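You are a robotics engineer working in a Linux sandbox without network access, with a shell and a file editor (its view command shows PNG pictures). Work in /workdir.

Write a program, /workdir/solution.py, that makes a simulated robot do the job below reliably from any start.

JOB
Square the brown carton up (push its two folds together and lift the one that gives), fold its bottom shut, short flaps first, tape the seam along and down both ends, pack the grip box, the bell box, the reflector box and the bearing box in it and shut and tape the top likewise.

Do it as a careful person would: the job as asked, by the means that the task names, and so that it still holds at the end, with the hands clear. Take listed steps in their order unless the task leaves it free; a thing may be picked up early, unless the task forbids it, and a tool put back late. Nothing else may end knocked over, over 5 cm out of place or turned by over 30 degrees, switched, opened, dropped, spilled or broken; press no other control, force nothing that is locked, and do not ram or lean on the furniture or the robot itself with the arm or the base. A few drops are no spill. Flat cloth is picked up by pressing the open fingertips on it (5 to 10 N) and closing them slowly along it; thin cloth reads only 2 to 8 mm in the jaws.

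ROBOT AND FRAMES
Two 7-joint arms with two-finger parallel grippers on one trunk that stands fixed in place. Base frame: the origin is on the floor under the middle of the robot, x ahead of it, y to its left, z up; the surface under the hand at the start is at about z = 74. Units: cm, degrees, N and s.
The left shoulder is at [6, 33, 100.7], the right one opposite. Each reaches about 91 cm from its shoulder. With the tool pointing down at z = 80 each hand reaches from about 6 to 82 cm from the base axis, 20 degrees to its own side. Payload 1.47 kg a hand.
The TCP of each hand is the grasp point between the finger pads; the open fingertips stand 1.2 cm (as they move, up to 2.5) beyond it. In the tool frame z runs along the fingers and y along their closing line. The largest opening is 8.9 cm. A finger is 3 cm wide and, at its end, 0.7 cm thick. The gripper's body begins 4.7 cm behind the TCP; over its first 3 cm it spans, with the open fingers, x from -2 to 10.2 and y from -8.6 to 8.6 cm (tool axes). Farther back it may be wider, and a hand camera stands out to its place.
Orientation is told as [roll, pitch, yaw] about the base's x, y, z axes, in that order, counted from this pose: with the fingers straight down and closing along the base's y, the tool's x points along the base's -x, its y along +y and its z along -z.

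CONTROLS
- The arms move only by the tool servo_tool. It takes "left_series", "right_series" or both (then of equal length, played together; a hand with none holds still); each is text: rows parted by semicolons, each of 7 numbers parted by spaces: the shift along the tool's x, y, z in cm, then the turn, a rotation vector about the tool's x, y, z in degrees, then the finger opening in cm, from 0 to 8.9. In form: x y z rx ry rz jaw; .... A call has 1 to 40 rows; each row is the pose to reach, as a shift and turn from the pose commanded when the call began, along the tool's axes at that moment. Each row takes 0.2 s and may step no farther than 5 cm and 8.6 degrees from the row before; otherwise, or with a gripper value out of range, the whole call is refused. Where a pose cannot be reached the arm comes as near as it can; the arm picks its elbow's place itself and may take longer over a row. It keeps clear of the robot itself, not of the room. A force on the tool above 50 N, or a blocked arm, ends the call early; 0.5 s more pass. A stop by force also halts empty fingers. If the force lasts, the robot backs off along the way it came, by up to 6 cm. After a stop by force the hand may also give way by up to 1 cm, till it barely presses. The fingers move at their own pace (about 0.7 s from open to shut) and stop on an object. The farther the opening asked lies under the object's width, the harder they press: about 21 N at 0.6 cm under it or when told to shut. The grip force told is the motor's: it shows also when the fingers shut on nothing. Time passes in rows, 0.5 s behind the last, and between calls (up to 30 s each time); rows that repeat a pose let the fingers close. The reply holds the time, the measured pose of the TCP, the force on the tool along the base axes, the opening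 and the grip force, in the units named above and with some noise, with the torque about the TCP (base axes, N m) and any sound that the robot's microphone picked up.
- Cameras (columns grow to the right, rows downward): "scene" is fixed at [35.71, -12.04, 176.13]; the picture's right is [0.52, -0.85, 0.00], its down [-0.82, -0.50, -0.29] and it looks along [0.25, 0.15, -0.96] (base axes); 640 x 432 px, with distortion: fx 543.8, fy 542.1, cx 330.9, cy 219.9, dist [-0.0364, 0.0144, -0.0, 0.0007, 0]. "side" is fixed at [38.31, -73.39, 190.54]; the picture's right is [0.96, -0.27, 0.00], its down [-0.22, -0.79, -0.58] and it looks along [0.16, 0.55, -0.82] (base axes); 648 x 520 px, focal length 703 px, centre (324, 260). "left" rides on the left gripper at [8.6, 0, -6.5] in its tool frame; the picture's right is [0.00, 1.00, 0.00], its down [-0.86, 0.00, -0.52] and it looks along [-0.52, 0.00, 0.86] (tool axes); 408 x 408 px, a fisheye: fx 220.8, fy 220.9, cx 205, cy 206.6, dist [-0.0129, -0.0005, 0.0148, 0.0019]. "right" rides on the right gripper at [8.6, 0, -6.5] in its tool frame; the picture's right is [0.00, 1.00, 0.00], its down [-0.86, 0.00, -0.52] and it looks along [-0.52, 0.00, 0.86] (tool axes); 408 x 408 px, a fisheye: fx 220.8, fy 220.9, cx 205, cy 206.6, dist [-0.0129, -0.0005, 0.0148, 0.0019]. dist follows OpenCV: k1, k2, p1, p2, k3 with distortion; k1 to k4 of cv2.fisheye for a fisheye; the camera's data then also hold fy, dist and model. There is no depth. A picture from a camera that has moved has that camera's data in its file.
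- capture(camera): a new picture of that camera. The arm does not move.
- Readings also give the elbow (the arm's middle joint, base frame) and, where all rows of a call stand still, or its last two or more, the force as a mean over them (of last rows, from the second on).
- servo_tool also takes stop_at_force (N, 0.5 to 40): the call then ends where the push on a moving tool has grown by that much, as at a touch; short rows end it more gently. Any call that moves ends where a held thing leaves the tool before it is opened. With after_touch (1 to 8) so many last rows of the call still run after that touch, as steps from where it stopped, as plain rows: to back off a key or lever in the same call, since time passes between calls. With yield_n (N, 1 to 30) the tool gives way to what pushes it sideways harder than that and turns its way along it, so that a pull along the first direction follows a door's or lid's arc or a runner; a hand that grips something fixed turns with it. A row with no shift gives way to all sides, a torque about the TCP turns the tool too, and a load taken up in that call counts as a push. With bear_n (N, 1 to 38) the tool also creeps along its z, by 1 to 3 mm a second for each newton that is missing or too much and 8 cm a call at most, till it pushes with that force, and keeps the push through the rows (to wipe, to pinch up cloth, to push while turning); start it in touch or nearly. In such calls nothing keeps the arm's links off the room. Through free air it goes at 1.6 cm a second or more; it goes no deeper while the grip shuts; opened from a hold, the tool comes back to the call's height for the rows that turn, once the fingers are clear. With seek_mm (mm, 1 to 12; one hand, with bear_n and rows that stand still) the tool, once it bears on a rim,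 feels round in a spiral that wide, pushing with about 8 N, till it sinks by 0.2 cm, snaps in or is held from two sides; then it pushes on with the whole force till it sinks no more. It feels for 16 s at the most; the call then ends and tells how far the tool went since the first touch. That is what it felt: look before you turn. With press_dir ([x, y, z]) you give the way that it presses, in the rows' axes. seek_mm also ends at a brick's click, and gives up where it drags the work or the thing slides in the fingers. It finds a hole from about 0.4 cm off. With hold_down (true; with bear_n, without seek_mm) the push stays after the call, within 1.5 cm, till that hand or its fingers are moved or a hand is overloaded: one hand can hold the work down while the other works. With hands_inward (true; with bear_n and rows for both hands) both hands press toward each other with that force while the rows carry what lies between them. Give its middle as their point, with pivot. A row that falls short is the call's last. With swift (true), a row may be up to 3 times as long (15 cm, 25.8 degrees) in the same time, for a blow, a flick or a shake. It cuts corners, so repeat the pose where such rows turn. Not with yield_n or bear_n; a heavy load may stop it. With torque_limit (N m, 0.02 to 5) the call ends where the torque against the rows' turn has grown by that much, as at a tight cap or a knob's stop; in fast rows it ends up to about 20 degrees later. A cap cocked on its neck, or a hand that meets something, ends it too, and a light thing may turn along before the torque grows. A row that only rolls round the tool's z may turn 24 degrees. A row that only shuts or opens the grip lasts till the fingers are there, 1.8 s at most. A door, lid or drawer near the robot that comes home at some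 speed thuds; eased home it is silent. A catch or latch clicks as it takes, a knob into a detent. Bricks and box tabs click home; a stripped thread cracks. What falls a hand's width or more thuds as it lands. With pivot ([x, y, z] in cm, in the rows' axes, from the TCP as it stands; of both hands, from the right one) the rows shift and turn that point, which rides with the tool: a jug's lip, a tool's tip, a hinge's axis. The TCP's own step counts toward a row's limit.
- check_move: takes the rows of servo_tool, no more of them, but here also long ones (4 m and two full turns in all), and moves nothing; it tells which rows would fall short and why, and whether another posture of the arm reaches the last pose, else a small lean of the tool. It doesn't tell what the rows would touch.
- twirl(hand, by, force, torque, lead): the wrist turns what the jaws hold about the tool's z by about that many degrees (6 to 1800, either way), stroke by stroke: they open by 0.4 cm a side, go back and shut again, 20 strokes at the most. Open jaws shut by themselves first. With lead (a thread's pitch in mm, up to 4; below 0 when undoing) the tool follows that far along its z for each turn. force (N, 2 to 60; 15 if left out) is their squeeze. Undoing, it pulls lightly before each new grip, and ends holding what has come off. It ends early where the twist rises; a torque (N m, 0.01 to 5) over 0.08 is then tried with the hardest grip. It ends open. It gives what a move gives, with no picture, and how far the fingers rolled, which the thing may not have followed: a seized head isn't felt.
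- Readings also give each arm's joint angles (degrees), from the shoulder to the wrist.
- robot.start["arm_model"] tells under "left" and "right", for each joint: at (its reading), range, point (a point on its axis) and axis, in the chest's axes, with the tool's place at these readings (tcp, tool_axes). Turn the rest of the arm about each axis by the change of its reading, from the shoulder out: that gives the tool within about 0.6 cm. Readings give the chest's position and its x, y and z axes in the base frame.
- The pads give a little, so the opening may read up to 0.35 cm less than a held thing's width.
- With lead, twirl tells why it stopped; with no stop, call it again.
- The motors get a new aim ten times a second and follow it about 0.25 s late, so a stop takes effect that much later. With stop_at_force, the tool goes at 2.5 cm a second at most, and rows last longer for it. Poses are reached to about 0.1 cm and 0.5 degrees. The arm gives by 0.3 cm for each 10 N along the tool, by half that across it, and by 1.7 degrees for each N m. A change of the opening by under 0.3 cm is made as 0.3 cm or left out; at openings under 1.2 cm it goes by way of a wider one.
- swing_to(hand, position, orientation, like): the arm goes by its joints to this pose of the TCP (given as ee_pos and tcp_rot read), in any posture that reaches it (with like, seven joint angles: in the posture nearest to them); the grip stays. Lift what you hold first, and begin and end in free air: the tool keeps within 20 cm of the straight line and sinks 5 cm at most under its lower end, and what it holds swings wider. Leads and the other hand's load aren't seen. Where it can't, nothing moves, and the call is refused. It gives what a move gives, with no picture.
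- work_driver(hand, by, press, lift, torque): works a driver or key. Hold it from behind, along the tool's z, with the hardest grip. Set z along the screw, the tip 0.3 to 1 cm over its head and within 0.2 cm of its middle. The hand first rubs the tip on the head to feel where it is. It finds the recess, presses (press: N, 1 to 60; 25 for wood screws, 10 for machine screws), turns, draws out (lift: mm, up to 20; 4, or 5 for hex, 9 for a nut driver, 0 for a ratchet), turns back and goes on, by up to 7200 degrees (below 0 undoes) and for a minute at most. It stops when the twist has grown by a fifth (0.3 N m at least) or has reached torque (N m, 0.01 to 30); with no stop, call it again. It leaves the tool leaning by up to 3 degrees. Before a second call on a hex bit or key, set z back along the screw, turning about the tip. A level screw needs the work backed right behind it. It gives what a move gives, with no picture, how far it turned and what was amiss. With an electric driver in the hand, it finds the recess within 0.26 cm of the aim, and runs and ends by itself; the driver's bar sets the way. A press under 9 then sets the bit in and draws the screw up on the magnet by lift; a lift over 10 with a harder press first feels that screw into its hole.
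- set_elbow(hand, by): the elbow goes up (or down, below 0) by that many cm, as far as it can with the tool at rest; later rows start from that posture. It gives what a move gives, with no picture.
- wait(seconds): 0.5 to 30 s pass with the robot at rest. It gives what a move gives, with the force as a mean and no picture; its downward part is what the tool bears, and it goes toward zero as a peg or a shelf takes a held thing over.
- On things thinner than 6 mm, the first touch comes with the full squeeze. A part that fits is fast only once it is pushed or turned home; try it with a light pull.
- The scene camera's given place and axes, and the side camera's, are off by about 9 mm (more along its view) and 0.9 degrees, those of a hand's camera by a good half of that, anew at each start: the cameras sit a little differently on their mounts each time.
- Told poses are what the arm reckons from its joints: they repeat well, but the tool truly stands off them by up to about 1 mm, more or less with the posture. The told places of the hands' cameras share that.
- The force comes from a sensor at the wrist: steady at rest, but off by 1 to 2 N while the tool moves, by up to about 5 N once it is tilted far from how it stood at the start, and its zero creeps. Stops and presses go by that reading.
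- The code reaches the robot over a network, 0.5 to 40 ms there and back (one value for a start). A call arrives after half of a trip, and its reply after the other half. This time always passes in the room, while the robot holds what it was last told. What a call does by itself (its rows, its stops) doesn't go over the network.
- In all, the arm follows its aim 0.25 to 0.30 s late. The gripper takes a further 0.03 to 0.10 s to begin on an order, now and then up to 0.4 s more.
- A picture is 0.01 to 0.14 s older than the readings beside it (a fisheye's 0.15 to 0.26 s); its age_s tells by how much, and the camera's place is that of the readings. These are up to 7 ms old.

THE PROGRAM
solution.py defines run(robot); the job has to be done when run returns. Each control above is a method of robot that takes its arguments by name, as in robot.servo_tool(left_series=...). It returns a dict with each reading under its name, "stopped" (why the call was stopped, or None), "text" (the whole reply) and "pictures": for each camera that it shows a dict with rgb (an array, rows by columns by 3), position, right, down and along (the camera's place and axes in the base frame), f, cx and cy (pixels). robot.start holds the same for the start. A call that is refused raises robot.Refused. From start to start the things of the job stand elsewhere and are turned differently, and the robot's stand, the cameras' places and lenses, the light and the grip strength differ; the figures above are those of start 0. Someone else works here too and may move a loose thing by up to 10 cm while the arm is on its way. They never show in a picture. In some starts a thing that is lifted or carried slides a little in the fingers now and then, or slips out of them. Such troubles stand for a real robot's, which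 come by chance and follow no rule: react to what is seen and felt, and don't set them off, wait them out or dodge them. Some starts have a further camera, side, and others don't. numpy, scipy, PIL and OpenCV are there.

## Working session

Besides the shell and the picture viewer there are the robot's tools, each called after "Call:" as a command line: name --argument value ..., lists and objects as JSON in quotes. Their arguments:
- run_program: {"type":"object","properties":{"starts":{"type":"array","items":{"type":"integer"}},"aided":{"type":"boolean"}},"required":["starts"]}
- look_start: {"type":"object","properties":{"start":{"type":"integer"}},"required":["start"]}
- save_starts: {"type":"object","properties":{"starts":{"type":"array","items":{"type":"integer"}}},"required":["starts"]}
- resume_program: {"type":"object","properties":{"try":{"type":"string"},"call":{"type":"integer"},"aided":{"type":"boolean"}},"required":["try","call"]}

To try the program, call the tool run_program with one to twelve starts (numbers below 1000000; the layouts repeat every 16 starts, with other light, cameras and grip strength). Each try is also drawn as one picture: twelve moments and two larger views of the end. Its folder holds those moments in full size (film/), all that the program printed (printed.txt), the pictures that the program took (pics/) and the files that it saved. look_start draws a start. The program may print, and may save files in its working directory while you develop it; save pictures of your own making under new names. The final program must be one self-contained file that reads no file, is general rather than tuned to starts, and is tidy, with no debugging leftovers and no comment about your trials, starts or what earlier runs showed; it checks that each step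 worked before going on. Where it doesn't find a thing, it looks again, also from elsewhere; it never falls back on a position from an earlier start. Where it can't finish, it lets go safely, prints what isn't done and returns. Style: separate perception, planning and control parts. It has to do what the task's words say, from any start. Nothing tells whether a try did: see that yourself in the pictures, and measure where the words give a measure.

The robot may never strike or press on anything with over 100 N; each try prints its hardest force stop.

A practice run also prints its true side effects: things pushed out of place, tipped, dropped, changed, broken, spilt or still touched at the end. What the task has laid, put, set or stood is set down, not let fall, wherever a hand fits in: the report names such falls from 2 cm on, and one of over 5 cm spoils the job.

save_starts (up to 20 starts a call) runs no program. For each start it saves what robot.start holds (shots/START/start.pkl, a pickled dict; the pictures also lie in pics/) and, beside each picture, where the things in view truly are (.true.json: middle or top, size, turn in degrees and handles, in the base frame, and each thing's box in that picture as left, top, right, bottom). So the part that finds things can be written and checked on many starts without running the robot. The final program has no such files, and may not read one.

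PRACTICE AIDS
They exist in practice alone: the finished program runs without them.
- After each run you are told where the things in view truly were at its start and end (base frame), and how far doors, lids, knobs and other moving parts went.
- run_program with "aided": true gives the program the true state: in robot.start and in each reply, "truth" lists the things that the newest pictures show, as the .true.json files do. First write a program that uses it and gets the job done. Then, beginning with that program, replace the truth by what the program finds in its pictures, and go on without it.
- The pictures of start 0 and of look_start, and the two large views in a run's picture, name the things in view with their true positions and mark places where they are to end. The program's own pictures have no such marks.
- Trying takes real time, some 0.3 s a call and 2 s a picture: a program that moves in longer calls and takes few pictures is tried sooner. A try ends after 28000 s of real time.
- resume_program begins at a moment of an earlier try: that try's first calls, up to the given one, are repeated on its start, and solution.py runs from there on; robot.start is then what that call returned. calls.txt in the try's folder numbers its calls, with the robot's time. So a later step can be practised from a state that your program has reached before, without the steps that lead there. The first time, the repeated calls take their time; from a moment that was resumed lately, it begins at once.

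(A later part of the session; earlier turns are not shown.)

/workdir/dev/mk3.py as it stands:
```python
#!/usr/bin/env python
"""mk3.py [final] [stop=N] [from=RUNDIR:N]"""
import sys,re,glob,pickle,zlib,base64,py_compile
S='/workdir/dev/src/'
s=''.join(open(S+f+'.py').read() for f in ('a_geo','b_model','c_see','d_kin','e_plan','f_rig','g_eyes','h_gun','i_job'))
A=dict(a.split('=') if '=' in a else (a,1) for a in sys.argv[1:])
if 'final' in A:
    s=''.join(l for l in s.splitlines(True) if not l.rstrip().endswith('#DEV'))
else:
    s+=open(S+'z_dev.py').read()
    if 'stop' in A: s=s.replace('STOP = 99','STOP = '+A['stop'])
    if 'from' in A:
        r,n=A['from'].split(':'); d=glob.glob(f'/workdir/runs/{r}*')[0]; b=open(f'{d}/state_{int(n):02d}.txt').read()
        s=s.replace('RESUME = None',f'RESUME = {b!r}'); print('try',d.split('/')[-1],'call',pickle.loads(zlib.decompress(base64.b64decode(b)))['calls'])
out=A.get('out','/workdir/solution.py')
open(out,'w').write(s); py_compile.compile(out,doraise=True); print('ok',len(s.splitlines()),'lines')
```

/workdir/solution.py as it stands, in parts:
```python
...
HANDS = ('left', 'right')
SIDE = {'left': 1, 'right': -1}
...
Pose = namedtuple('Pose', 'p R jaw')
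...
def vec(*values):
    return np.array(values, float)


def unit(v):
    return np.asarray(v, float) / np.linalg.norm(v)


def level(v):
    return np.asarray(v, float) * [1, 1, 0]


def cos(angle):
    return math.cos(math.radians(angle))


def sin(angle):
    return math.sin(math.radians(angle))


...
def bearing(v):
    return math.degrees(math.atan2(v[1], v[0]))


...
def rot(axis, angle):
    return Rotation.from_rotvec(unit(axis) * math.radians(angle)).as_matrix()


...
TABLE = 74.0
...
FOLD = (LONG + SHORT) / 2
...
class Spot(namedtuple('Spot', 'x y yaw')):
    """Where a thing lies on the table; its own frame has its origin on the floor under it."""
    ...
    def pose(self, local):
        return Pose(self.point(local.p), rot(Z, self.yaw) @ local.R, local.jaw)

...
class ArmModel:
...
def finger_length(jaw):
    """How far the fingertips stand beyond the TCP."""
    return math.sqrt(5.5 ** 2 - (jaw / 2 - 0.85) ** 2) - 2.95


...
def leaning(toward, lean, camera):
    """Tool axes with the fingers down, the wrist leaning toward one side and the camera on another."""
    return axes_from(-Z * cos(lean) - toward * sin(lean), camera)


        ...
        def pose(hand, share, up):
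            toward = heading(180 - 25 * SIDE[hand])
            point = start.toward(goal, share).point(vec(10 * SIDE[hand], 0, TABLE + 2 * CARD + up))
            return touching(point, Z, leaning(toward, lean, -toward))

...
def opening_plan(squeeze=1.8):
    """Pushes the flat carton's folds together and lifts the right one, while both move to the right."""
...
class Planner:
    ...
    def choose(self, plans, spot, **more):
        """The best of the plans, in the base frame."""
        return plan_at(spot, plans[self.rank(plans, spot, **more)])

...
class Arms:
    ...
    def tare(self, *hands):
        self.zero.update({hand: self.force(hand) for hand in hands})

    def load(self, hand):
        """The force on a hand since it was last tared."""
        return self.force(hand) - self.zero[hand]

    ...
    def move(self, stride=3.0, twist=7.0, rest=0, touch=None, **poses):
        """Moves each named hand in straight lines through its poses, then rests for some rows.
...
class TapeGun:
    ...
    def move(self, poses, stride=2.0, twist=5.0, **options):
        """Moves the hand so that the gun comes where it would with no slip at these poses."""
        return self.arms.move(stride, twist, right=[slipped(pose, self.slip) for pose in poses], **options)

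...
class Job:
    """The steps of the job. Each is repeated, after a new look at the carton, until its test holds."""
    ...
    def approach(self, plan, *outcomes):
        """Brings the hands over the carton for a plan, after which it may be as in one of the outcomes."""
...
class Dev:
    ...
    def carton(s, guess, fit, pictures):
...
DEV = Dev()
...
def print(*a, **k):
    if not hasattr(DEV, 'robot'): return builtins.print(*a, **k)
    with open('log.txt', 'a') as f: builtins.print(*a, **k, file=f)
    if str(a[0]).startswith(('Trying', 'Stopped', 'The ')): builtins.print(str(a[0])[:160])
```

```bash
cd /workdir; cat > /tmp/exp_open2.py <<'E'
def open_up(self):
    spot, arms = self.carton.spot, self.arms
    plan = self.planner.choose([opening_plan()], spot)
    self.approach(plan, self.carton._replace(corner=30))
    arms.move(**plan['near'])
    A=rot(Z,spot.yaw); rng=np.random.default_rng(int(spot.x*1000))
    def fp(hand,lean,h,push):
        o=X*SIDE[hand]; R=leaning(o,lean,-Y); edge=o*(FOLD-push)+Z*(TABLE+h)
        return spot.pose(Pose(edge+0.65*(o*cos(lean)-Z*sin(lean))-finger_length(0)*R[:,2],R,0.0))
    def th(): return 180-DEV.T['brown carton back wall']['now']
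    # table touch
    for lean in (0,10,20):
        low=1.3*sin(lean)
        arms.move(rest=4,**{h:fp(h,lean,low+0.6,-1.2) for h in HANDS}); arms.tare(*HANDS); out=[]
        for d in (0.25,0.15,0.05,-0.05,-0.15,-0.25,-0.35):
            arms.move(rest=3,**{h:fp(h,lean,low+d,-1.2) for h in HANDS}); out.append([arms.load(h)[2] for h in HANDS])
        print('TOUCH',lean,np.round(np.array(out).T,1).tolist())
    for trial in range(44):
        lL=rng.choice([0,4,8,12,16,20]); lR=rng.choice([-8,-4,0,4,8,14,20])
        hL=1.3*sin(lL)+rng.choice([0,0,0.1,0.2]); hR=max(rng.choice([0.2,0.6,0.75,0.9,1.0]),1.3*sin(lR)+0.05)
        def go(p,up=0,upl=0,stride=0.5,rest=1): arms.move(stride,rest=rest,left=fp('left',lL,hL+upl,p),right=fp('right',lR,hR+up,p))
        go(-0.9,0.5,0.5,1.0); go(-0.5,rest=3); arms.tare(*HANDS)
        go(0.7,rest=2); go(0.7,1.5)
        res=[]
        for p in np.arange(0.7,3.4,0.35):
            go(p,1.5,rest=2); F=abs((arms.load('right')@A)[0]); res.append((round(F),round(th(),1)))
            if th()>4 or F>38 or F<4: break
        print('TRIAL',lL,round(hL,2),lR,round(hR,2),'->',*res[-1],res[-2:-1],np.round(arms.load('left')@A,1))
        go(0.5,1.5,stride=0.8); go(0.5); go(-0.9,rest=2)
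        if th()>2.3: print('REST',th())
    raise SystemExit
Job.open_up = open_up
E
python dev/mk3.py; cat /tmp/exp_open2.py >> solution.py
```

```text
ok 2269 lines
```

Call:
run_program --starts '[27,29,34,37]' --aided true

```text
start 27: the program ran to its end; ended at 609 s after 432 calls; force stops 0; side effects: carton back is still touched; picture: runs/045_start27/film.png
truly, at the start (base frame, cm): grip box middle [62.1, 36.8, 75.9], turned 0.0 degrees; brown carton inside top [61.8, -3.2, 81.3], turned -106.0 degrees; bell box middle [62.0, 23.8, 76.4], turned 0.0 degrees; reflector box middle [71.3, 23.8, 75.7], turned 0.0 degrees; bearing box middle [71.4, 36.3, 75.9], turned 0.0 degrees; black spares tray middle [66.6, 31.3, 74.7], turned 0.0 degrees; brown carton back bottom flap middle [53.9, -15.4, 75.1], turned to 0.0 degrees (shut 90.0, open 0.0); brown carton right bottom flap middle [53.4, -18.4, 74.4], turned to -0.0 degrees (shut 90.0, open 0.0); brown carton front bottom flap middle [57.8, -2.0, 74.2], turned to 0.0 degrees (shut 90.0, open 0.0); brown carton left bottom flap middle [59.0, 0.8, 74.8], turned to 0.0 degrees (shut 90.0, open 0.0); brown carton back wall middle [61.9, -17.8, 75.1], turned to 178.0 degrees (shut 90.0, open 0.0); brown carton right wall middle [61.1, -20.7, 74.4], turned to 2.0 degrees (shut 90.0, open 0.0); brown carton left wall middle [66.7, -1.4, 74.8], turned to 2.0 degrees (shut 90.0, open 0.0)
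truly, at the end (base frame, cm): brown carton middle [65.1, -2.4, 74.5], turned -111.0 degrees; grip box middle [62.1, 36.8, 75.9], turned 0.0 degrees; brown carton inside top [61.1, -1.1, 81.7], turned -111.0 degrees; bell box middle [62.0, 23.8, 76.4], turned 0.0 degrees; reflector box middle [71.3, 23.8, 75.7], turned 0.0 degrees; bearing box middle [71.4, 36.3, 75.9], turned 0.0 degrees; brown carton right wall middle [58.8, -18.2, 74.2], turned to 2.0 degrees (shut 90.0, open 0.0); brown carton right bottom flap middle [51.4, -15.3, 74.2], turned to 0.1 degrees (shut 90.0, open 0.0); brown carton back wall middle [59.9, -15.4, 74.9], turned to 178.0 degrees (shut 90.0, open 0.0); brown carton left bottom flap middle [58.7, 3.3, 75.3], turned to 0.2 degrees (shut 90.0, open 0.0); brown carton back bottom flap middle [52.1, -12.4, 74.9], turned to 0.1 degrees (shut 90.0, open 0.0); brown carton right top flap middle [66.3, -21.1, 74.2], turned to 0.0 degrees (shut 90.0, open 0.0); brown carton left wall middle [66.2, 0.4, 75.3], turned to 2.0 degrees (shut 90.0, open 0.0); brown carton front bottom flap middle [57.3, 0.7, 74.5], turned to 0.1 degrees (shut 90.0, open 0.0); brown carton back top flap middle [67.7, -18.5, 74.9], turned to 0.1 degrees (shut 90.0, open 0.0); black spares tray middle [66.6, 31.3, 74.7], turned 0.0 degrees
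truly, parts that move: brown carton back bottom flap turns from 90 (shut) to 0 (open) degrees: 0 at the start, 0 to 0.1 on the way, 0.1 at the end; brown carton right bottom flap turns from 90 (shut) to 0 (open) degrees: -0 at the start, -0 to 0.1 on the way, 0.1 at the end; brown carton front bottom flap turns from 90 (shut) to 0 (open) degrees: 0 at the start, 0 to 0.2 on the way, 0.1 at the end; brown carton left bottom flap turns from 90 (shut) to 0 (open) degrees: 0 at the start, 0 to 0.2 on the way, 0.2 at the end; brown carton back wall turns from 90 (shut) to 0 (open) degrees: 178 at the start, 178 to 178 on the way, 178 at the end; brown carton right wall turns from 90 (shut) to 0 (open) degrees: 2 at the start, 2 to 2 on the way, 2 at the end; brown carton left wall turns from 90 (shut) to 0 (open) degrees: 2 at the start, 2 to 2 on the way, 2 at the end; brown carton right top flap turns from 90 (shut) to 0 (open) degrees: -0 at the start, -0 to -0 on the way, 0 at the end

start 29: the program ran to its end; ended at 645 s after 464 calls; force stops 0; side effects: carton left is still touched; picture: runs/045_start29/film.png
truly, at the start (base frame, cm): brown carton middle [63.3, -2.3, 74.2], turned -76.0 degrees; grip box middle [71.1, 27.4, 75.9], turned -94.0 degrees; brown carton inside top [59.2, -3.4, 81.3], turned -76.0 degrees; bell box middle [58.1, 28.4, 76.4], turned -94.0 degrees; reflector box middle [57.4, 19.1, 75.7], turned -94.0 degrees; bearing box middle [69.9, 18.2, 75.9], turned -94.0 degrees; brown carton back bottom flap middle [58.6, -17.9, 75.1], turned to 0.0 degrees (shut 90.0, open 0.0); black spares tray middle [65.3, 23.4, 74.7], turned -94.0 degrees; brown carton front bottom flap middle [55.1, -4.4, 74.2], turned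 to 0.0 degrees (shut 90.0, open 0.0); brown carton right bottom flap middle [59.8, -20.8, 74.4], turned to -0.0 degrees (shut 90.0, open 0.0); brown carton left bottom flap middle [54.8, -1.4, 74.8], turned to 0.0 degrees (shut 90.0, open 0.0); brown carton back wall middle [66.8, -15.8, 75.1], turned to 178.0 degrees (shut 90.0, open 0.0); brown carton right wall middle [67.5, -18.8, 74.4], turned to 2.0 degrees (shut 90.0, open 0.0); brown carton left wall middle [62.5, 0.6, 74.8], turned to 2.0 degrees (shut 90.0, open 0.0); brown carton back top flap middle [74.9, -13.7, 75.1], turned to 0.0 degrees (shut 90.0, open 0.0); brown carton left top flap middle [70.2, 2.6, 74.8], turned to 0.0 degrees (shut 90.0, open 0.0)
truly, at the end (base frame, cm): grip box middle [71.1, 27.4, 75.9], turned -94.0 degrees; brown carton inside top [57.6, 1.8, 81.3], turned -92.0 degrees; bell box middle [58.1, 28.4, 76.4], turned -94.0 degrees; reflector box middle [57.4, 19.1, 75.7], turned -94.0 degrees; bearing box middle [69.9, 18.2, 75.9], turned -94.0 degrees; brown carton left wall middle [61.9, 4.7, 74.8], turned to 2.0 degrees (shut 90.0, open 0.0); brown carton left bottom flap middle [53.9, 5.0, 74.8], turned to 0.1 degrees (shut 90.0, open 0.0); brown carton front bottom flap middle [53.4, 2.0, 74.2], turned to 0.1 degrees (shut 90.0, open 0.0); brown carton left top flap middle [69.9, 4.4, 74.8], turned to 0.0 degrees (shut 90.0, open 0.0); brown carton front top flap middle [70.2, 1.4, 74.2], turned to 0.1 degrees (shut 90.0, open 0.0); brown carton right wall middle [61.3, -15.3, 74.4], turned to 2.0 degrees (shut 90.0, open 0.0); brown carton right bottom flap middle [53.3, -15.0, 74.4], turned to -0.0 degrees (shut 90.0, open 0.0); black spares tray middle [65.3,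 23.4, 74.7], turned -94.0 degrees; brown carton back wall middle [61.4, -12.3, 75.1], turned to 178.0 degrees (shut 90.0, open 0.0); red tape gun middle [65.5, -43.2, 76.9], turned 9.0 degrees; brown carton right top flap middle [69.2, -15.6, 74.4], turned to 0.0 degrees (shut 90.0, open 0.0)
truly, parts that move: brown carton back bottom flap turns from 90 (shut) to 0 (open) degrees: 0 at the start, 0 to 0.2 on the way, 0.2 at the end; brown carton front bottom flap turns from 90 (shut) to 0 (open) degrees: 0 at the start, 0 to 0.1 on the way, 0.1 at the end; brown carton right bottom flap turns from 90 (shut) to 0 (open) degrees: -0 at the start, -0.1 to -0 on the way, -0 at the end; brown carton left bottom flap turns from 90 (shut) to 0 (open) degrees: 0 at the start, 0 to 0.1 on the way, 0.1 at the end; brown carton back wall turns from 90 (shut) to 0 (open) degrees: 178 at the start, 171.4 to 178 on the way, 178 at the end; brown carton right wall turns from 90 (shut) to 0 (open) degrees: 2 at the start, 2 to 8.6 on the way, 2 at the end; brown carton left wall turns from 90 (shut) to 0 (open) degrees: 2 at the start, 2 to 8.6 on the way, 2 at the end; brown carton back top flap turns from 90 (shut) to 0 (open) degrees: 0 at the start, 0 to 0.1 on the way, 0.1 at the end

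start 34: the program ran to its end; ended at 611 s after 438 calls; force stops 0; side effects: carton left is still touched; picture: runs/045_start34/film.png
truly, at the start (base frame, cm): brown carton middle [64.6, -4.3, 74.2], turned -72.0 degrees; grip box middle [57.1, 32.8, 75.9], turned 3.0 degrees; brown carton inside top [60.6, -5.6, 81.3], turned -72.0 degrees; bell box middle [57.8, 19.8, 76.4], turned 3.0 degrees; reflector box middle [67.1, 20.3, 75.7], turned 3.0 degrees; bearing box middle [66.4, 32.8, 75.9], turned 3.0 degrees; brown carton left bottom flap middle [56.1, -3.9, 74.8], turned to 0.0 degrees (shut 90.0, open 0.0); brown carton front bottom flap middle [56.6, -6.8, 74.2], turned to 0.0 degrees (shut 90.0, open 0.0); brown carton back bottom flap middle [60.9, -20.2, 75.1], turned to 0.0 degrees (shut 90.0, open 0.0); black spares tray middle [61.9, 27.5, 74.7], turned 3.0 degrees; brown carton left wall middle [63.7, -1.4, 74.8], turned to 2.0 degrees (shut 90.0, open 0.0); brown carton back wall middle [68.9, -17.6, 75.1], turned to 178.0 degrees (shut 90.0, open 0.0); brown carton left top flap middle [71.3, 1.0, 74.8], turned to 0.0 degrees (shut 90.0, open 0.0); brown carton front top flap middle [72.6, -1.8, 74.2], turned to 0.0 degrees (shut 90.0, open 0.0); brown carton back top flap middle [76.9, -15.1, 75.1], turned to 0.0 degrees (shut 90.0, open 0.0)
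truly, at the end (base frame, cm): brown carton middle [62.4, -3.6, 74.2], turned -82.0 degrees; grip box middle [57.1, 32.8, 75.9], turned 3.0 degrees; brown carton inside top [58.2, -4.2, 81.3], turned -82.0 degrees; bell box middle [57.8, 19.8, 76.4], turned 3.0 degrees; reflector box middle [67.1, 20.3, 75.7], turned 3.0 degrees; bearing box middle [66.4, 32.8, 75.9], turned 3.0 degrees; brown carton left wall middle [62.0, -0.7, 74.8], turned to 2.0 degrees (shut 90.0, open 0.0); brown carton left bottom flap middle [54.1, -1.7, 74.8], turned to 0.0 degrees (shut 90.0, open 0.0); brown carton left top flap middle [69.9, 0.4, 74.8], turned to 0.0 degrees (shut 90.0, open 0.0); brown carton front bottom flap middle [54.1, -4.8, 74.2], turned to 0.1 degrees (shut 90.0, open 0.0); brown carton right bottom flap middle [56.8, -21.6, 74.4], turned to -0.0 degrees (shut 90.0, open 0.0); brown carton right wall middle [64.7, -20.5, 74.4], turned to 2.0 degrees (shut 90.0, open 0.0); brown carton front top flap middle [70.7, -2.5, 74.2], turned to 0.1 degrees (shut 90.0, open 0.0); brown carton back bottom flap middle [56.0, -18.6, 75.0], turned to 0.1 degrees (shut 90.0, open 0.0); brown carton back wall middle [64.3, -17.5, 75.1], turned to 178.0 degrees (shut 90.0, open 0.0); brown carton right top flap middle [72.6, -19.4, 74.4], turned to -0.0 degrees (shut 90.0, open 0.0)
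truly, parts that move: brown carton left bottom flap turns from 90 (shut) to 0 (open) degrees: 0 at the start, 0 to 0 on the way, 0 at the end; brown carton front bottom flap turns from 90 (shut) to 0 (open) degrees: 0 at the start, 0 to 0.1 on the way, 0.1 at the end; brown carton back bottom flap turns from 90 (shut) to 0 (open) degrees: 0 at the start, 0 to 0.1 on the way, 0.1 at the end; brown carton left wall turns from 90 (shut) to 0 (open) degrees: 2 at the start, 2 to 8.5 on the way, 2 at the end; brown carton back wall turns from 90 (shut) to 0 (open) degrees: 178 at the start, 171.5 to 178 on the way, 178 at the end; brown carton left top flap turns from 90 (shut) to 0 (open) degrees: 0 at the start, 0 to 0 on the way, 0 at the end; brown carton front top flap turns from 90 (shut) to 0 (open) degrees: 0 at the start, 0 to 0.1 on the way, 0.1 at the end; brown carton back top flap turns from 90 (shut) to 0 (open) degrees: 0 at the start, 0 to 0.1 on the way, 0.1 at the end

start 37: the program ran to its end; ended at 615 s after 441 calls; force stops 0; side effects: carton left is still touched; picture: runs/045_start37/film.png
truly, at the start (base frame, cm): brown carton middle [63.3, -6.3, 74.2], turned -83.0 degrees; grip box middle [65.0, 25.3, 75.9], turned -108.0 degrees; brown carton inside top [59.1, -6.8, 81.3], turned -83.0 degrees; bell box middle [52.6, 29.4, 76.4], turned -108.0 degrees; reflector box middle [49.7, 20.6, 75.7], turned -108.0 degrees; bearing box middle [61.6, 16.6, 75.9], turned -108.0 degrees; brown carton left bottom flap middle [55.0, -4.2, 74.8], turned to 0.0 degrees (shut 90.0, open 0.0); brown carton front bottom flap middle [55.0, -7.3, 74.2], turned to 0.0 degrees (shut 90.0, open 0.0); black spares tray middle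 [58.3, 22.8, 74.7], turned -108.0 degrees; brown carton back bottom flap middle [56.6, -21.2, 75.1], turned to 0.0 degrees (shut 90.0, open 0.0); brown carton left wall middle [62.9, -3.3, 74.8], turned to 2.0 degrees (shut 90.0, open 0.0); brown carton back wall middle [64.9, -20.2, 75.1], turned to 178.0 degrees (shut 90.0, open 0.0)
truly, at the end (base frame, cm): brown carton middle [55.8, 1.6, 74.2], turned -99.0 degrees; grip box middle [64.9, 26.3, 75.9], turned -106.0 degrees; brown carton inside top [51.7, 2.3, 81.3], turned -99.0 degrees; bell box middle [52.4, 30.0, 76.4], turned -106.0 degrees; reflector box middle [49.9, 21.1, 75.7], turned -106.0 degrees; bearing box middle [61.8, 17.5, 75.9], turned -106.0 degrees; brown carton left wall middle [56.3, 4.6, 74.8], turned to 2.0 degrees (shut 90.0, open 0.0); brown carton left bottom flap middle [48.4, 5.9, 74.8], turned to 0.0 degrees (shut 90.0, open 0.0); brown carton front bottom flap middle [47.6, 3.0, 74.2], turned to 0.1 degrees (shut 90.0, open 0.0); brown carton left top flap middle [64.2, 3.3, 74.8], turned to -0.0 degrees (shut 90.0, open 0.0); brown carton front top flap middle [64.1, 0.3, 74.2], turned to 0.3 degrees (shut 90.0, open 0.0); brown carton right wall middle [53.1, -15.2, 74.4], turned to 2.0 degrees (shut 90.0, open 0.0); red tape gun middle [59.6, -38.9, 76.9], turned 22.0 degrees; black spares tray middle [58.4, 23.6, 74.7], turned -106.0 degrees; brown carton right bottom flap middle [45.2, -13.8, 74.4], turned to -0.0 degrees (shut 90.0, open 0.0); brown carton right top flap middle [60.9, -16.4, 74.4], turned to -0.0 degrees (shut 90.0, open 0.0)
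truly, parts that move: brown carton left bottom flap turns from 90 (shut) to 0 (open) degrees: 0 at the start, 0 to 0 on the way, 0 at the end; brown carton front bottom flap turns from 90 (shut) to 0 (open) degrees: 0 at the start, 0 to 0.1 on the way, 0.1 at the end; brown carton back bottom flap turns from 90 (shut) to 0 (open) degrees: 0 at the start, -0.2 to 0.5 on the way, -0.1 at the end; brown carton left wall turns from 90 (shut) to 0 (open) degrees: 2 at the start, 2 to 2.1 on the way, 2 at the end; brown carton back wall turns from 90 (shut) to 0 (open) degrees: 178 at the start, 178 to 178 on the way, 178 at the end; brown carton left top flap turns from 90 (shut) to 0 (open) degrees: 0 at the start, 0 to 0 on the way, -0 at the end; brown carton front top flap turns from 90 (shut) to 0 (open) degrees: 0 at the start, 0 to 0.3 on the way, 0.3 at the end; brown carton back top flap turns from 90 (shut) to 0 (open) degrees: 0 at the start, 0 to 0.1 on the way, 0.1 at the end
```

```bash
cd /workdir/runs; grep -h TOUCH 045_start29/log.txt 045_start37/log.txt| cut -c1-150; grep -h TRIAL 045_start29/log.txt | head -24 | cut -c7-80; echo; grep -h TRIAL 045_start*/log.txt | awk '$8>2.05' | cut -c7-80
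```

```text
TOUCH 0 [[-0.3, -0.3, -0.6, 0.3, 2.4, 4.2, 6.0], [0.0, 0.0, 0.2, 0.2, 2.5, 2.7, 4.7]]
TOUCH 10 [[0.0, 0.1, 0.0, -0.1, 2.4, 4.0, 5.9], [0.0, 0.0, 0.0, 0.1, 2.3, 4.7, 6.6]]
TOUCH 20 [[-0.1, -0.7, -0.3, -0.4, 1.3, 2.5, 4.2], [0.3, 0.3, 0.2, 0.2, 0.1, 2.7, 4.6]]
TOUCH 0 [[-0.2, 0.1, 0.0, -0.4, 1.4, 4.3, 6.0], [-0.1, -0.2, -0.2, 0.7, 2.8, 5.0, 7.3]]
TOUCH 10 [[0.2, 0.4, 0.0, 0.4, 0.1, 2.6, 4.9], [0.0, 0.3, 0.2, -0.1, 2.6, 5.0, 7.2]]
TOUCH 20 [[0.3, 0.2, 0.0, 0.2, -0.1, 0.9, 3.9], [-0.1, 0.2, 0.2, 0.0, 1.0, 2.9, 4.8]]
4 0.09 -4 0.6 -> 17 8.0 [(13, 2.0)] [17.6  1.7  3.3]
0 0.2 20 0.6 -> 16 8.6 [(13, 2.0)] [15.8  1.6  3.5]
0 0.0 0 0.75 -> 18 8.0 [(14, 2.0)] [17.6  2.3  4.8]
16 0.36 -4 1.0 -> 0 2.0 [(8, 2.0)] [-0.5  0.2 -0.1]
12 0.27 20 0.49 -> 20 8.3 [(17, 2.1)] [18.8  1.8  2.6]
4 0.09 -8 0.2 -> 38 2.1 [(34, 2.1)] [36.6  3.4  8.6]
4 0.09 14 0.6 -> 13 8.4 [(10, 2.0)] [14.9  0.9  3.1]
0 0.2 20 0.49 -> 16 8.4 [(14, 2.0)] [16.3  1.7  3.9]
8 0.38 -8 0.6 -> 0 2.0 [(14, 2.0)] [-2.4  0.6  5.6]
16 0.56 -4 0.75 -> 0 2.0 [] [ 0.1  0.1 -0.1]
12 0.27 4 1.0 -> 0 2.0 [] [ 0.7 -2.2 -0.4]
8 0.18 4 1.0 -> 0 2.0 [] [ 0.3 -2.5 -1.7]
20 0.64 -8 0.9 -> 0 2.0 [] [ 0.5 -1.2 -0.4]
4 0.09 -8 0.75 -> 0 2.0 [] [ 0.2 -2.9 -0.6]
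4 0.19 20 0.75 -> 0 2.0 [] [-0.4 -1.4 -0.3]
20 0.64 -8 0.2 -> 0 2.0 [] [-0.3 -1.2 -1.1]
4 0.09 14 0.6 -> 0 2.0 [] [ 0.1 -1.9 -0.5]
12 0.47 0 0.75 -> 0 2.0 [] [-0.1 -1.  -0.3]
0 0.2 14 1.0 -> 0 2.0 [] [ 0.2 -2.  -0.2]
8 0.38 0 0.75 -> 0 2.0 [] [-1.  -1.  -0.5]
8 0.38 4 1.0 -> 0 2.0 [] [-0.1 -0.2 -0.1]
16 0.56 14 0.36 -> 0 2.0 [] [ 0.1 -0.3 -1.1]
16 0.36 20 0.6 -> 0 2.0 [] [ 0.9 -1.7 -0.8]
8 0.38 14 0.75 -> 0 2.0 [] [-0.  -1.1 -1. ]

4 0.09 -4 0.6 -> 17 8.0 [(13, 2.0)] [17.6  1.7  3.3]
0 0.2 20 0.6 -> 16 8.6 [(13, 2.0)] [15.8  1.6  3.5]
0 0.0 0 0.75 -> 18 8.0 [(14, 2.0)] [17.6  2.3  4.8]
12 0.27 20 0.49 -> 20 8.3 [(17, 2.1)] [18.8  1.8  2.6]
4 0.09 -8 0.2 -> 38 2.1 [(34, 2.1)] [36.6  3.4  8.6]
4 0.09 14 0.6 -> 13 8.4 [(10, 2.0)] [14.9  0.9  3.1]
0 0.2 20 0.49 -> 16 8.4 [(14, 2.0)] [16.3  1.7  3.9]
8 0.18 14 0.75 -> 16 8.4 [(13, 2.0)] [17.7  1.8  4.5]
0 0.2 8 0.6 -> 16 8.5 [(14, 2.0)] [18.9  2.2  5.2]
```

```bash
cd /workdir/runs; for s in 27 34 37; do echo == $s; grep -h TRIAL 045_start$s/log.txt | head -7 | cut -c7-80; done
cd /workdir; python - <<'E'
s=open('/tmp/exp_open2.py').read()
i=s.index("    # table touch"); j=s.index("        def go(")
s=s[:i]+'''    for trial in range(46):
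        lL=rng.choice([0,4,8]); lR=rng.choice([0,6,12,18])
        hL=1.3*sin(lL)+rng.choice([-0.08,0.04]); hR=max(rng.choice([0.35,0.5,0.62,0.74]),1.3*sin(lR))
        t=DEV.T['brown carton left wall']['centre'],DEV.T['brown carton back wall']['centre']
        if trial and F<6:
            arms.move(left=fp('left',4,3,-2),right=fp('right',4,3,-2)); DEV.robot.capture(camera='scene')
            t=DEV.T['brown carton left wall']['centre'],DEV.T['brown carton back wall']['centre']
            u=unit(level(vec(*t[0])-vec(*t[1]))); c=vec(*t[0])-10*u; spot=Spot(c[0],c[1],bearing(u)); A=rot(Z,spot.yaw); print('RESPOT',spot)
            arms.move(left=fp('left',4,3,-1),right=fp('right',4,3,-1))
'''+s[j:]
open('/tmp/exp_open2.py','w').write(s)
E
python dev/mk3.py; cat /tmp/exp_open2.py >> solution.py
```

```text
== 27
0 0.1 -8 0.75 -> 0 2.0 [(25, 2.0)] [-0.1 -0.1  0. ]
8 0.18 20 1.0 -> 1 2.0 [] [ 0.2  0.1 -0.2]
8 0.38 20 0.9 -> 2 2.0 [] [-0.3  0.1  0.1]
20 0.44 20 0.6 -> 3 2.0 [] [-0.1  0.1 -0.3]
20 0.44 4 0.75 -> 0 2.0 [] [-0.1  0.1 -0.1]
4 0.19 -8 1.0 -> 0 2.0 [] [-0.  -0.2  0. ]
8 0.18 4 1.0 -> 0 2.0 [] [ 0.1  0.2 -0.1]
== 34
20 0.44 0 1.0 -> 0 2.0 [(6, 2.0)] [-0.2  0.3  0. ]
8 0.18 14 0.75 -> 16 8.4 [(13, 2.0)] [17.7  1.8  4.5]
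0 0.2 8 0.6 -> 16 8.5 [(14, 2.0)] [18.9  2.2  5.2]
16 0.56 0 0.6 -> 0 2.0 [(17, 2.0)] [0.1 1.1 7.1]
20 0.44 8 1.0 -> 0 2.0 [] [ 0.4 -2.2 -1. ]
8 0.18 8 0.23 -> 0 2.0 [] [ 0.4 -2.4 -0.5]
4 0.09 20 0.9 -> 0 2.0 [] [ 0.4 -2.   0.4]
== 37
16 0.56 14 0.6 -> 10 2.0 [(9, 2.0)] [ 6.  -0.7  9.4]
20 0.64 14 1.0 -> 0 2.0 [] [ 0.3 -2.2 -1.1]
4 0.19 4 0.75 -> 0 2.0 [] [-0.1 -1.5  0.4]
4 0.09 -4 0.2 -> 0 2.0 [] [ 1.  -2.7 -0.8]
0 0.0 14 0.6 -> 0 2.0 [] [ 0.5 -2.9 -0.8]
20 0.44 0 0.2 -> 0 2.0 [] [ 0.8 -1.2 -0.4]
0 0.2 -8 0.9 -> 0 2.0 [] [ 1.  -1.8 -0.3]
ok 2269 lines
```

Call:
run_program --starts '[27,34,28]' --aided true

```text
start 27: the program ran to its end; ended at 835 s after 624 calls; force stops 0; side effects: none; picture: runs/046_start27/film.png
truly, at the start (base frame, cm): grip box middle [62.1, 36.8, 75.9], turned 0.0 degrees; brown carton inside top [61.8, -3.2, 81.3], turned -106.0 degrees; bell box middle [62.0, 23.8, 76.4], turned 0.0 degrees; reflector box middle [71.3, 23.8, 75.7], turned 0.0 degrees; bearing box middle [71.4, 36.3, 75.9], turned 0.0 degrees; black spares tray middle [66.6, 31.3, 74.7], turned 0.0 degrees; brown carton back bottom flap middle [53.9, -15.4, 75.1], turned to 0.0 degrees (shut 90.0, open 0.0); brown carton right bottom flap middle [53.4, -18.4, 74.4], turned to -0.0 degrees (shut 90.0, open 0.0); brown carton front bottom flap middle [57.8, -2.0, 74.2], turned to 0.0 degrees (shut 90.0, open 0.0); brown carton left bottom flap middle [59.0, 0.8, 74.8], turned to 0.0 degrees (shut 90.0, open 0.0); brown carton back wall middle [61.9, -17.8, 75.1], turned to 178.0 degrees (shut 90.0, open 0.0); brown carton right wall middle [61.1, -20.7, 74.4], turned to 2.0 degrees (shut 90.0, open 0.0); brown carton left wall middle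 [66.7, -1.4, 74.8], turned to 2.0 degrees (shut 90.0, open 0.0)
truly, at the end (base frame, cm): brown carton middle [56.8, 0.5, 74.2], turned -88.0 degrees; grip box middle [62.1, 36.8, 75.9], turned 0.0 degrees; brown carton inside top [52.6, 0.4, 81.3], turned -88.0 degrees; bell box middle [62.0, 23.8, 76.4], turned 0.0 degrees; reflector box middle [71.3, 23.8, 75.7], turned 0.0 degrees; bearing box middle [71.4, 36.3, 75.9], turned 0.0 degrees; brown carton left wall middle [56.7, 3.5, 74.8], turned to 2.0 degrees (shut 90.0, open 0.0); brown carton right wall middle [57.3, -16.5, 74.4], turned to 2.0 degrees (shut 90.0, open 0.0); brown carton left bottom flap middle [48.7, 3.3, 74.8], turned to 0.1 degrees (shut 90.0, open 0.0); brown carton left top flap middle [64.7, 3.7, 74.8], turned to 0.1 degrees (shut 90.0, open 0.0); brown carton back wall middle [57.2, -13.5, 75.1], turned to 178.0 degrees (shut 90.0, open 0.0); brown carton right bottom flap middle [49.3, -16.7, 74.4], turned to -0.0 degrees (shut 90.0, open 0.0); brown carton right top flap middle [65.3, -16.3, 74.4], turned to -0.0 degrees (shut 90.0, open 0.0); brown carton front bottom flap middle [48.4, 0.3, 74.2], turned to 0.1 degrees (shut 90.0, open 0.0); brown carton front top flap middle [65.2, 0.7, 74.2], turned to 0.1 degrees (shut 90.0, open 0.0); brown carton back bottom flap middle [48.9, -13.7, 75.0], turned to 0.1 degrees (shut 90.0, open 0.0)
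truly, parts that move: brown carton back bottom flap turns from 90 (shut) to 0 (open) degrees: 0 at the start, 0 to 0.1 on the way, 0.1 at the end; brown carton right bottom flap turns from 90 (shut) to 0 (open) degrees: -0 at the start, -0 to 0.1 on the way, -0 at the end; brown carton front bottom flap turns from 90 (shut) to 0 (open) degrees: 0 at the start, 0 to 0.1 on the way, 0.1 at the end; brown carton left bottom flap turns from 90 (shut) to 0 (open) degrees: 0 at the start, 0 to 0.1 on the way, 0.1 at the end; brown carton back wall turns from 90 (shut) to 0 (open) degrees: 178 at the start, 171.3 to 178 on the way, 178 at the end; brown carton right wall turns from 90 (shut) to 0 (open) degrees: 2 at the start, 2 to 8.7 on the way, 2 at the end; brown carton left wall turns from 90 (shut) to 0 (open) degrees: 2 at the start, 2 to 8.7 on the way, 2 at the end; brown carton right top flap turns from 90 (shut) to 0 (open) degrees: -0 at the start, -0 to -0 on the way, -0 at the end

start 34: the program ran to its end; ended at 894 s after 681 calls; force stops 0; side effects: none; picture: runs/046_start34/film.png
truly, at the start (base frame, cm): brown carton middle [64.6, -4.3, 74.2], turned -72.0 degrees; grip box middle [57.1, 32.8, 75.9], turned 3.0 degrees; brown carton inside top [60.6, -5.6, 81.3], turned -72.0 degrees; bell box middle [57.8, 19.8, 76.4], turned 3.0 degrees; reflector box middle [67.1, 20.3, 75.7], turned 3.0 degrees; bearing box middle [66.4, 32.8, 75.9], turned 3.0 degrees; brown carton left bottom flap middle [56.1, -3.9, 74.8], turned to 0.0 degrees (shut 90.0, open 0.0); brown carton front bottom flap middle [56.6, -6.8, 74.2], turned to 0.0 degrees (shut 90.0, open 0.0); brown carton back bottom flap middle [60.9, -20.2,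 75.1], turned to 0.0 degrees (shut 90.0, open 0.0); black spares tray middle [61.9, 27.5, 74.7], turned 3.0 degrees; brown carton left wall middle [63.7, -1.4, 74.8], turned to 2.0 degrees (shut 90.0, open 0.0); brown carton back wall middle [68.9, -17.6, 75.1], turned to 178.0 degrees (shut 90.0, open 0.0); brown carton left top flap middle [71.3, 1.0, 74.8], turned to 0.0 degrees (shut 90.0, open 0.0); brown carton front top flap middle [72.6, -1.8, 74.2], turned to 0.0 degrees (shut 90.0, open 0.0); brown carton back top flap middle [76.9, -15.1, 75.1], turned to 0.0 degrees (shut 90.0, open 0.0)
truly, at the end (base frame, cm): brown carton middle [61.8, -6.5, 74.2], turned -87.0 degrees; grip box middle [57.1, 32.8, 75.9], turned 3.0 degrees; brown carton inside top [57.6, -6.7, 81.3], turned -87.0 degrees; bell box middle [57.8, 19.8, 76.4], turned 3.0 degrees; reflector box middle [67.1, 20.3, 75.7], turned 3.0 degrees; bearing box middle [66.4, 32.8, 75.9], turned 3.0 degrees; brown carton left wall middle [61.6, -3.5, 74.8], turned to 2.0 degrees (shut 90.0, open 0.0); brown carton right wall middle [62.7, -23.5, 74.4], turned to 2.0 degrees (shut 90.0, open 0.0); brown carton left bottom flap middle [53.6, -3.9, 74.8], turned to 0.1 degrees (shut 90.0, open 0.0); brown carton back wall middle [62.5, -20.5, 75.1], turned to 178.0 degrees (shut 90.0, open 0.0); brown carton left top flap middle [69.6, -3.1, 74.8], turned to -0.0 degrees (shut 90.0, open 0.0); brown carton right top flap middle [70.6, -23.1, 74.4], turned to 0.1 degrees (shut 90.0, open 0.0); brown carton front bottom flap middle [53.4, -6.9, 74.2], turned to 0.1 degrees (shut 90.0, open 0.0); brown carton back bottom flap middle [54.1, -20.9, 75.0], turned to 0.1 degrees (shut 90.0, open 0.0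); brown carton front top flap middle [70.1, -6.1, 74.2], turned to 0.3 degrees (shut 90.0, open 0.0); brown carton back top flap middle [70.9, -20.0, 75.0], turned to 0.1 degrees (shut 90.0, open 0.0)
truly, parts that move: brown carton left bottom flap turns from 90 (shut) to 0 (open) degrees: 0 at the start, 0 to 0.1 on the way, 0.1 at the end; brown carton front bottom flap turns from 90 (shut) to 0 (open) degrees: 0 at the start, 0 to 0.1 on the way, 0.1 at the end; brown carton back bottom flap turns from 90 (shut) to 0 (open) degrees: 0 at the start, 0 to 0.1 on the way, 0.1 at the end; brown carton left wall turns from 90 (shut) to 0 (open) degrees: 2 at the start, 2 to 8.9 on the way, 2 at the end; brown carton back wall turns from 90 (shut) to 0 (open) degrees: 178 at the start, 171.1 to 178 on the way, 178 at the end; brown carton left top flap turns from 90 (shut) to 0 (open) degrees: 0 at the start, 0 to 0.1 on the way, -0 at the end; brown carton front top flap turns from 90 (shut) to 0 (open) degrees: 0 at the start, 0 to 0.3 on the way, 0.3 at the end; brown carton back top flap turns from 90 (shut) to 0 (open) degrees: 0 at the start, 0 to 0.1 on the way, 0.1 at the end

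start 28: the program ran to its end; ended at 1491 s after 1065 calls; force stops 0; side effects: carton left is still touched; spares tray is still touched; picture: runs/046_start28/film.png
truly, at the start (base frame, cm): brown carton middle [58.2, -14.6, 74.2], turned -97.0 degrees; grip box middle [63.1, 6.9, 75.9], turned 90.0 degrees; brown carton inside top [54.0, -14.1, 81.3], turned -97.0 degrees; bell box middle [76.1, 6.9, 76.4], turned 90.0 degrees; reflector box middle [76.0, 16.2, 75.7], turned 90.0 degrees; bearing box middle [63.5, 16.2, 75.9], turned 90.0 degrees; brown carton back wall middle [56.5, -28.5, 75.1], turned to 178.0 degrees (shut 90.0, open 0.0); brown carton back bottom flap middle [48.2, -27.5, 75.1], turned to 0.0 degrees (shut 90.0, open 0.0); brown carton back top flap middle [64.8, -29.5, 75.1], turned to 0.0 degrees (shut 90.0, open 0.0); brown carton left wall middle [58.5, -11.6, 74.8], turned to 2.0 degrees (shut 90.0, open 0.0); brown carton front bottom flap middle [49.8, -13.6, 74.2], turned to 0.0 degrees (shut 90.0, open 0.0); brown carton left bottom flap middle [50.6, -10.6, 74.8], turned to 0.0 degrees (shut 90.0, open 0.0); brown carton front top flap middle [66.5, -15.6, 74.2], turned to 0.0 degrees (shut 90.0, open 0.0); brown carton left top flap middle [66.5, -12.5, 74.8], turned to 0.0 degrees (shut 90.0, open 0.0); red tape gun middle [66.1, -50.4, 76.9], turned -13.0 degrees; black spares tray middle [68.5, 11.4, 74.7], turned 90.0 degrees
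truly, at the end (base frame, cm): brown carton middle [59.2, -9.5, 74.2], turned -102.0 degrees; grip box middle [63.4, 7.3, 75.9], turned 89.0 degrees; brown carton inside top [55.0, -8.6, 81.3], turned -102.0 degrees; bell box middle [76.4, 7.0, 76.4], turned 89.0 degrees; reflector box middle [76.6, 16.3, 75.7], turned 89.0 degrees; bearing box middle [64.1, 16.5, 75.9], turned 89.0 degrees; brown carton left wall middle [59.8, -6.6, 74.8], turned to 2.0 degrees (shut 90.0, open 0.0); brown carton right wall middle [55.5, -26.1, 74.4], turned to 2.0 degrees (shut 90.0, open 0.0); brown carton left top flap middle [67.6, -8.3, 74.8], turned to 0.0 degrees (shut 90.0, open 0.0); brown carton left bottom flap middle [52.0, -4.9, 74.8], turned to 0.1 degrees (shut 90.0, open 0.0); brown carton back wall middle [56.2, -23.2, 75.1], turned to 178.0 degrees (shut 90.0, open 0.0); brown carton right top flap middle [63.3, -27.8, 74.4], turned to 0.1 degrees (shut 90.0, open 0.0); brown carton front top flap middle [67.4, -11.3, 74.2], turned to 0.2 degrees (shut 90.0, open 0.0); black spares tray middle [69.0, 11.6, 74.7], turned 89.0 degrees; brown carton front bottom flap middle [51.0, -7.7, 74.2], turned to 0.1 degrees (shut 90.0, open 0.0); brown carton back bottom flap middle [48.0, -21.4, 75.0], turned to 0.3 degrees (shut 90.0, open 0.0)
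truly, parts that move: brown carton back wall turns from 90 (shut) to 0 (open) degrees: 178 at the start, 171.1 to 178 on the way, 178 at the end; brown carton back bottom flap turns from 90 (shut) to 0 (open) degrees: 0 at the start, 0 to 0.3 on the way, 0.3 at the end; brown carton back top flap turns from 90 (shut) to 0 (open) degrees: 0 at the start, 0 to 0.1 on the way, 0.1 at the end; brown carton left wall turns from 90 (shut) to 0 (open) degrees: 2 at the start, 2 to 8.9 on the way, 2 at the end; brown carton front bottom flap turns from 90 (shut) to 0 (open) degrees: 0 at the start, 0 to 0.3 on the way, 0.1 at the end; brown carton left bottom flap turns from 90 (shut) to 0 (open) degrees: 0 at the start, 0 to 0.2 on the way, 0.1 at the end; brown carton front top flap turns from 90 (shut) to 0 (open) degrees: 0 at the start, 0 to 0.2 on the way, 0.2 at the end; brown carton left top flap turns from 90 (shut) to 0 (open) degrees: 0 at the start, 0 to 0.1 on the way, 0 at the end
Trying to square the carton up: stopped in row 3 (left hand): the arm was blocked (hand on something outside); the commanded pose is now the measured one.
```

```bash
cd /workdir/runs; python - <<'E'
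import re,collections
for s in (27,34,28):
    D=collections.defaultdict(list)
    for l in open(f'046_start{s}/log.txt'):
        if l.startswith('TRIAL'):
            p=l.split(); lL,hL,lR,hR,F,th=map(float,(p[1],p[2],p[3],p[4],p[6],p[7]))
            import math
            low=hL<1.3*math.sin(math.radians(lL))
            D[(int(lR),hR)].append(f"{int(lL)}{'v' if low else '^'}:{int(F) if th>4 else 'X' if F>30 else 'slip'}")
    print(s)
    for k in sorted(D): print('  ',k,' '.join(sorted(D[k])))
E
```

```text
27
   (0, 0.35) 0v:X 4^:X 8v:35 8v:36
   (0, 0.5) 4v:23
   (0, 0.62) 0^:19 0^:19 0v:X
   (0, 0.74) 0^:17 8v:14 8v:21
   (6, 0.35) 4v:slip 8^:X
   (6, 0.5) 4v:X 8^:32 8v:31
   (6, 0.62) 0^:15 4^:X
   (6, 0.74) 4^:18 4v:14 4v:15 8v:17
   (12, 0.35) 0v:X 4^:27 4^:X 4^:X 8^:X 8^:slip
   (12, 0.5) 0^:23
   (12, 0.62) 0^:23 8^:14
   (12, 0.74) 4^:14 4v:14
   (18, 0.4) 0^:X 4v:X 8v:X
   (18, 0.5) 0^:14 0^:18 4v:13 4v:18 4v:18 8v:14
   (18, 0.62) 4v:14
   (18, 0.74) 0v:18 4v:14 8v:18
34
   (0, 0.35) 0^:X 8^:X 8^:X
   (0, 0.5) 0^:X 0v:X 4^:X 8v:X 8v:X
   (0, 0.62) 8^:X 8v:31
   (0, 0.74) 0^:23 4v:X 8v:17
   (6, 0.35) 0^:16 0v:X 8^:X
   (6, 0.5) 0^:X 0v:X 0v:X 8^:X
   (6, 0.62) 8^:X
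   (6, 0.74) 0v:X 4^:19 4v:11 4v:X
   (12, 0.35) 0v:37 4^:21
   (12, 0.5) 0^:X
   (12, 0.62) 0v:X 0v:X 8^:X
   (12, 0.74) 0^:13 0v:X 8v:10 8v:X
   (18, 0.4) 0^:X 8^:X 8v:24
   (18, 0.5) 0^:26 4^:17 8^:X 8v:21
   (18, 0.62) 4^:X 4v:X
   (18, 0.74) 4^:13 4v:14
28
   (0, 0.35) 0v:X 4^:X
   (0, 0.5) 4^:X 4v:X 8v:X
   (0, 0.62) 4^:23 8v:14
   (0, 0.74) 0^:19 0^:23 0v:X 4^:23 8^:18 8^:slip 8^:slip 8v:15
   (6, 0.35) 4v:X 8v:23 8v:X
   (6, 0.5) 0^:33 0v:X 4^:20 4v:X 4v:X 4v:X 8^:X
   (6, 0.62) 0^:20 0v:16 0v:X 0v:X 8v:X
   (6, 0.74) 0^:11 0^:16 0v:11 0v:15 4v:11 4v:15 8^:15 8^:16
   (12, 0.35) 0^:X 4^:39 4^:X 4v:X 8v:slip
   (12, 0.5) 0v:X 0v:X 4^:X 4v:X
   (12, 0.62) 0^:20 0v:36 4^:slip 4v:14 4v:15 8^:14
   (12, 0.74) 0^:14 4^:15 4^:16 8v:13 8v:14
   (18, 0.4) 0v:X 4v:X 8^:34 8v:26
   (18, 0.5) 8v:35
   (18, 0.62) 0^:15 0^:17 4v:14 4v:14 4v:14 8v:19
   (18, 0.74) 4v:10 4v:11 8^:13 8v:13 8v:15
```

```bash
cd /workdir/runs; tail -22 044_start39/log.txt | cut -c1-200; ls 044_start39/fit_* | tail -4; python - <<'E'
import cv2,glob,numpy as np
f=sorted(glob.glob('/workdir/runs/044_start39/fit_*'))[-3:]
cv2.imwrite('/tmp/m.png',np.vstack([cv2.imread(x) for x in f]))
E
```

```text
     [ 60.2 -19.9 182.8  92.3  81.5  83.7] 0.92 235
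     TRUE [59.9, -20.0, 90.1] 3.0 bbf=90 btf=1 bw=92 fbf=90 ftf=1 lbf=90 ltf=0 lw=88 rbf=90 rtf=-0 rw=88
  cover 1.0
=== 7 turn the carton over: call 292 clock 669.7 cpu 41
  costs [0.5 0.2 1.  0.3 1.8 0.5 1.8 1.8 0.9 1.  1.1 1.1] chose 0 0.5
  costs [1.1 0.2 0.2 4.  0.6 0.5] chose 1 0.2
  confirm [-0.2  0.  -0.2] 0.89 110
    squeeze [-1.1  5.8  0.7] [ 1.1 -6.1  0.3]
    turned [-0.8  5.2  0. ] [ 1.2 -7.9 -1. ]
  carton
     [ 60.1 -19.6 181.6  92.1  82.4  84.6] 0.65 191
     [ 58.3 -19.  167.7  75.2 108.6  90.6] 0.32 76
     TRUE [64.5, -19.7, 84.6] 92.0 bbf=90 btf=0 bw=92 fbf=90 ftf=1 lbf=90 ltf=0 lw=88 rbf=90 rtf=0 rw=88
  carton
     [ 60.1 -19.6 180.3  92.5  82.4  84.6] 0.67 138
     [ 58.7 -19.2 181.6  91.4  90.   95.4] 0.54 111
     TRUE [64.5, -19.7, 84.6] 92.0 bbf=90 btf=0 bw=92 fbf=90 ftf=1 lbf=90 ltf=0 lw=88 rbf=90 rtf=0 rw=88
  carton
     [ 60.2 -19.6 181.4  93.1  82.4  84.6] 0.65 137
     [ 55.7 -19.5 181.6  87.9  76.4  84.6] 0.43 93
     TRUE [64.5, -19.7, 84.6] 92.0 bbf=90 btf=0 bw=92 fbf=90 ftf=1 lbf=90 ltf=0 lw=88 rbf=90 rtf=0 rw=88
Stopped: the carton is not found. Not done: turn the carton over, spread the top flaps, pack the grip box, pack the bell box, pack the reflector box, pack the bearing box, fold the short top flaps, fo
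044_start39/fit_0284.jpg
044_start39/fit_0310.jpg
044_start39/fit_0316.jpg
044_start39/fit_0322.jpg
```

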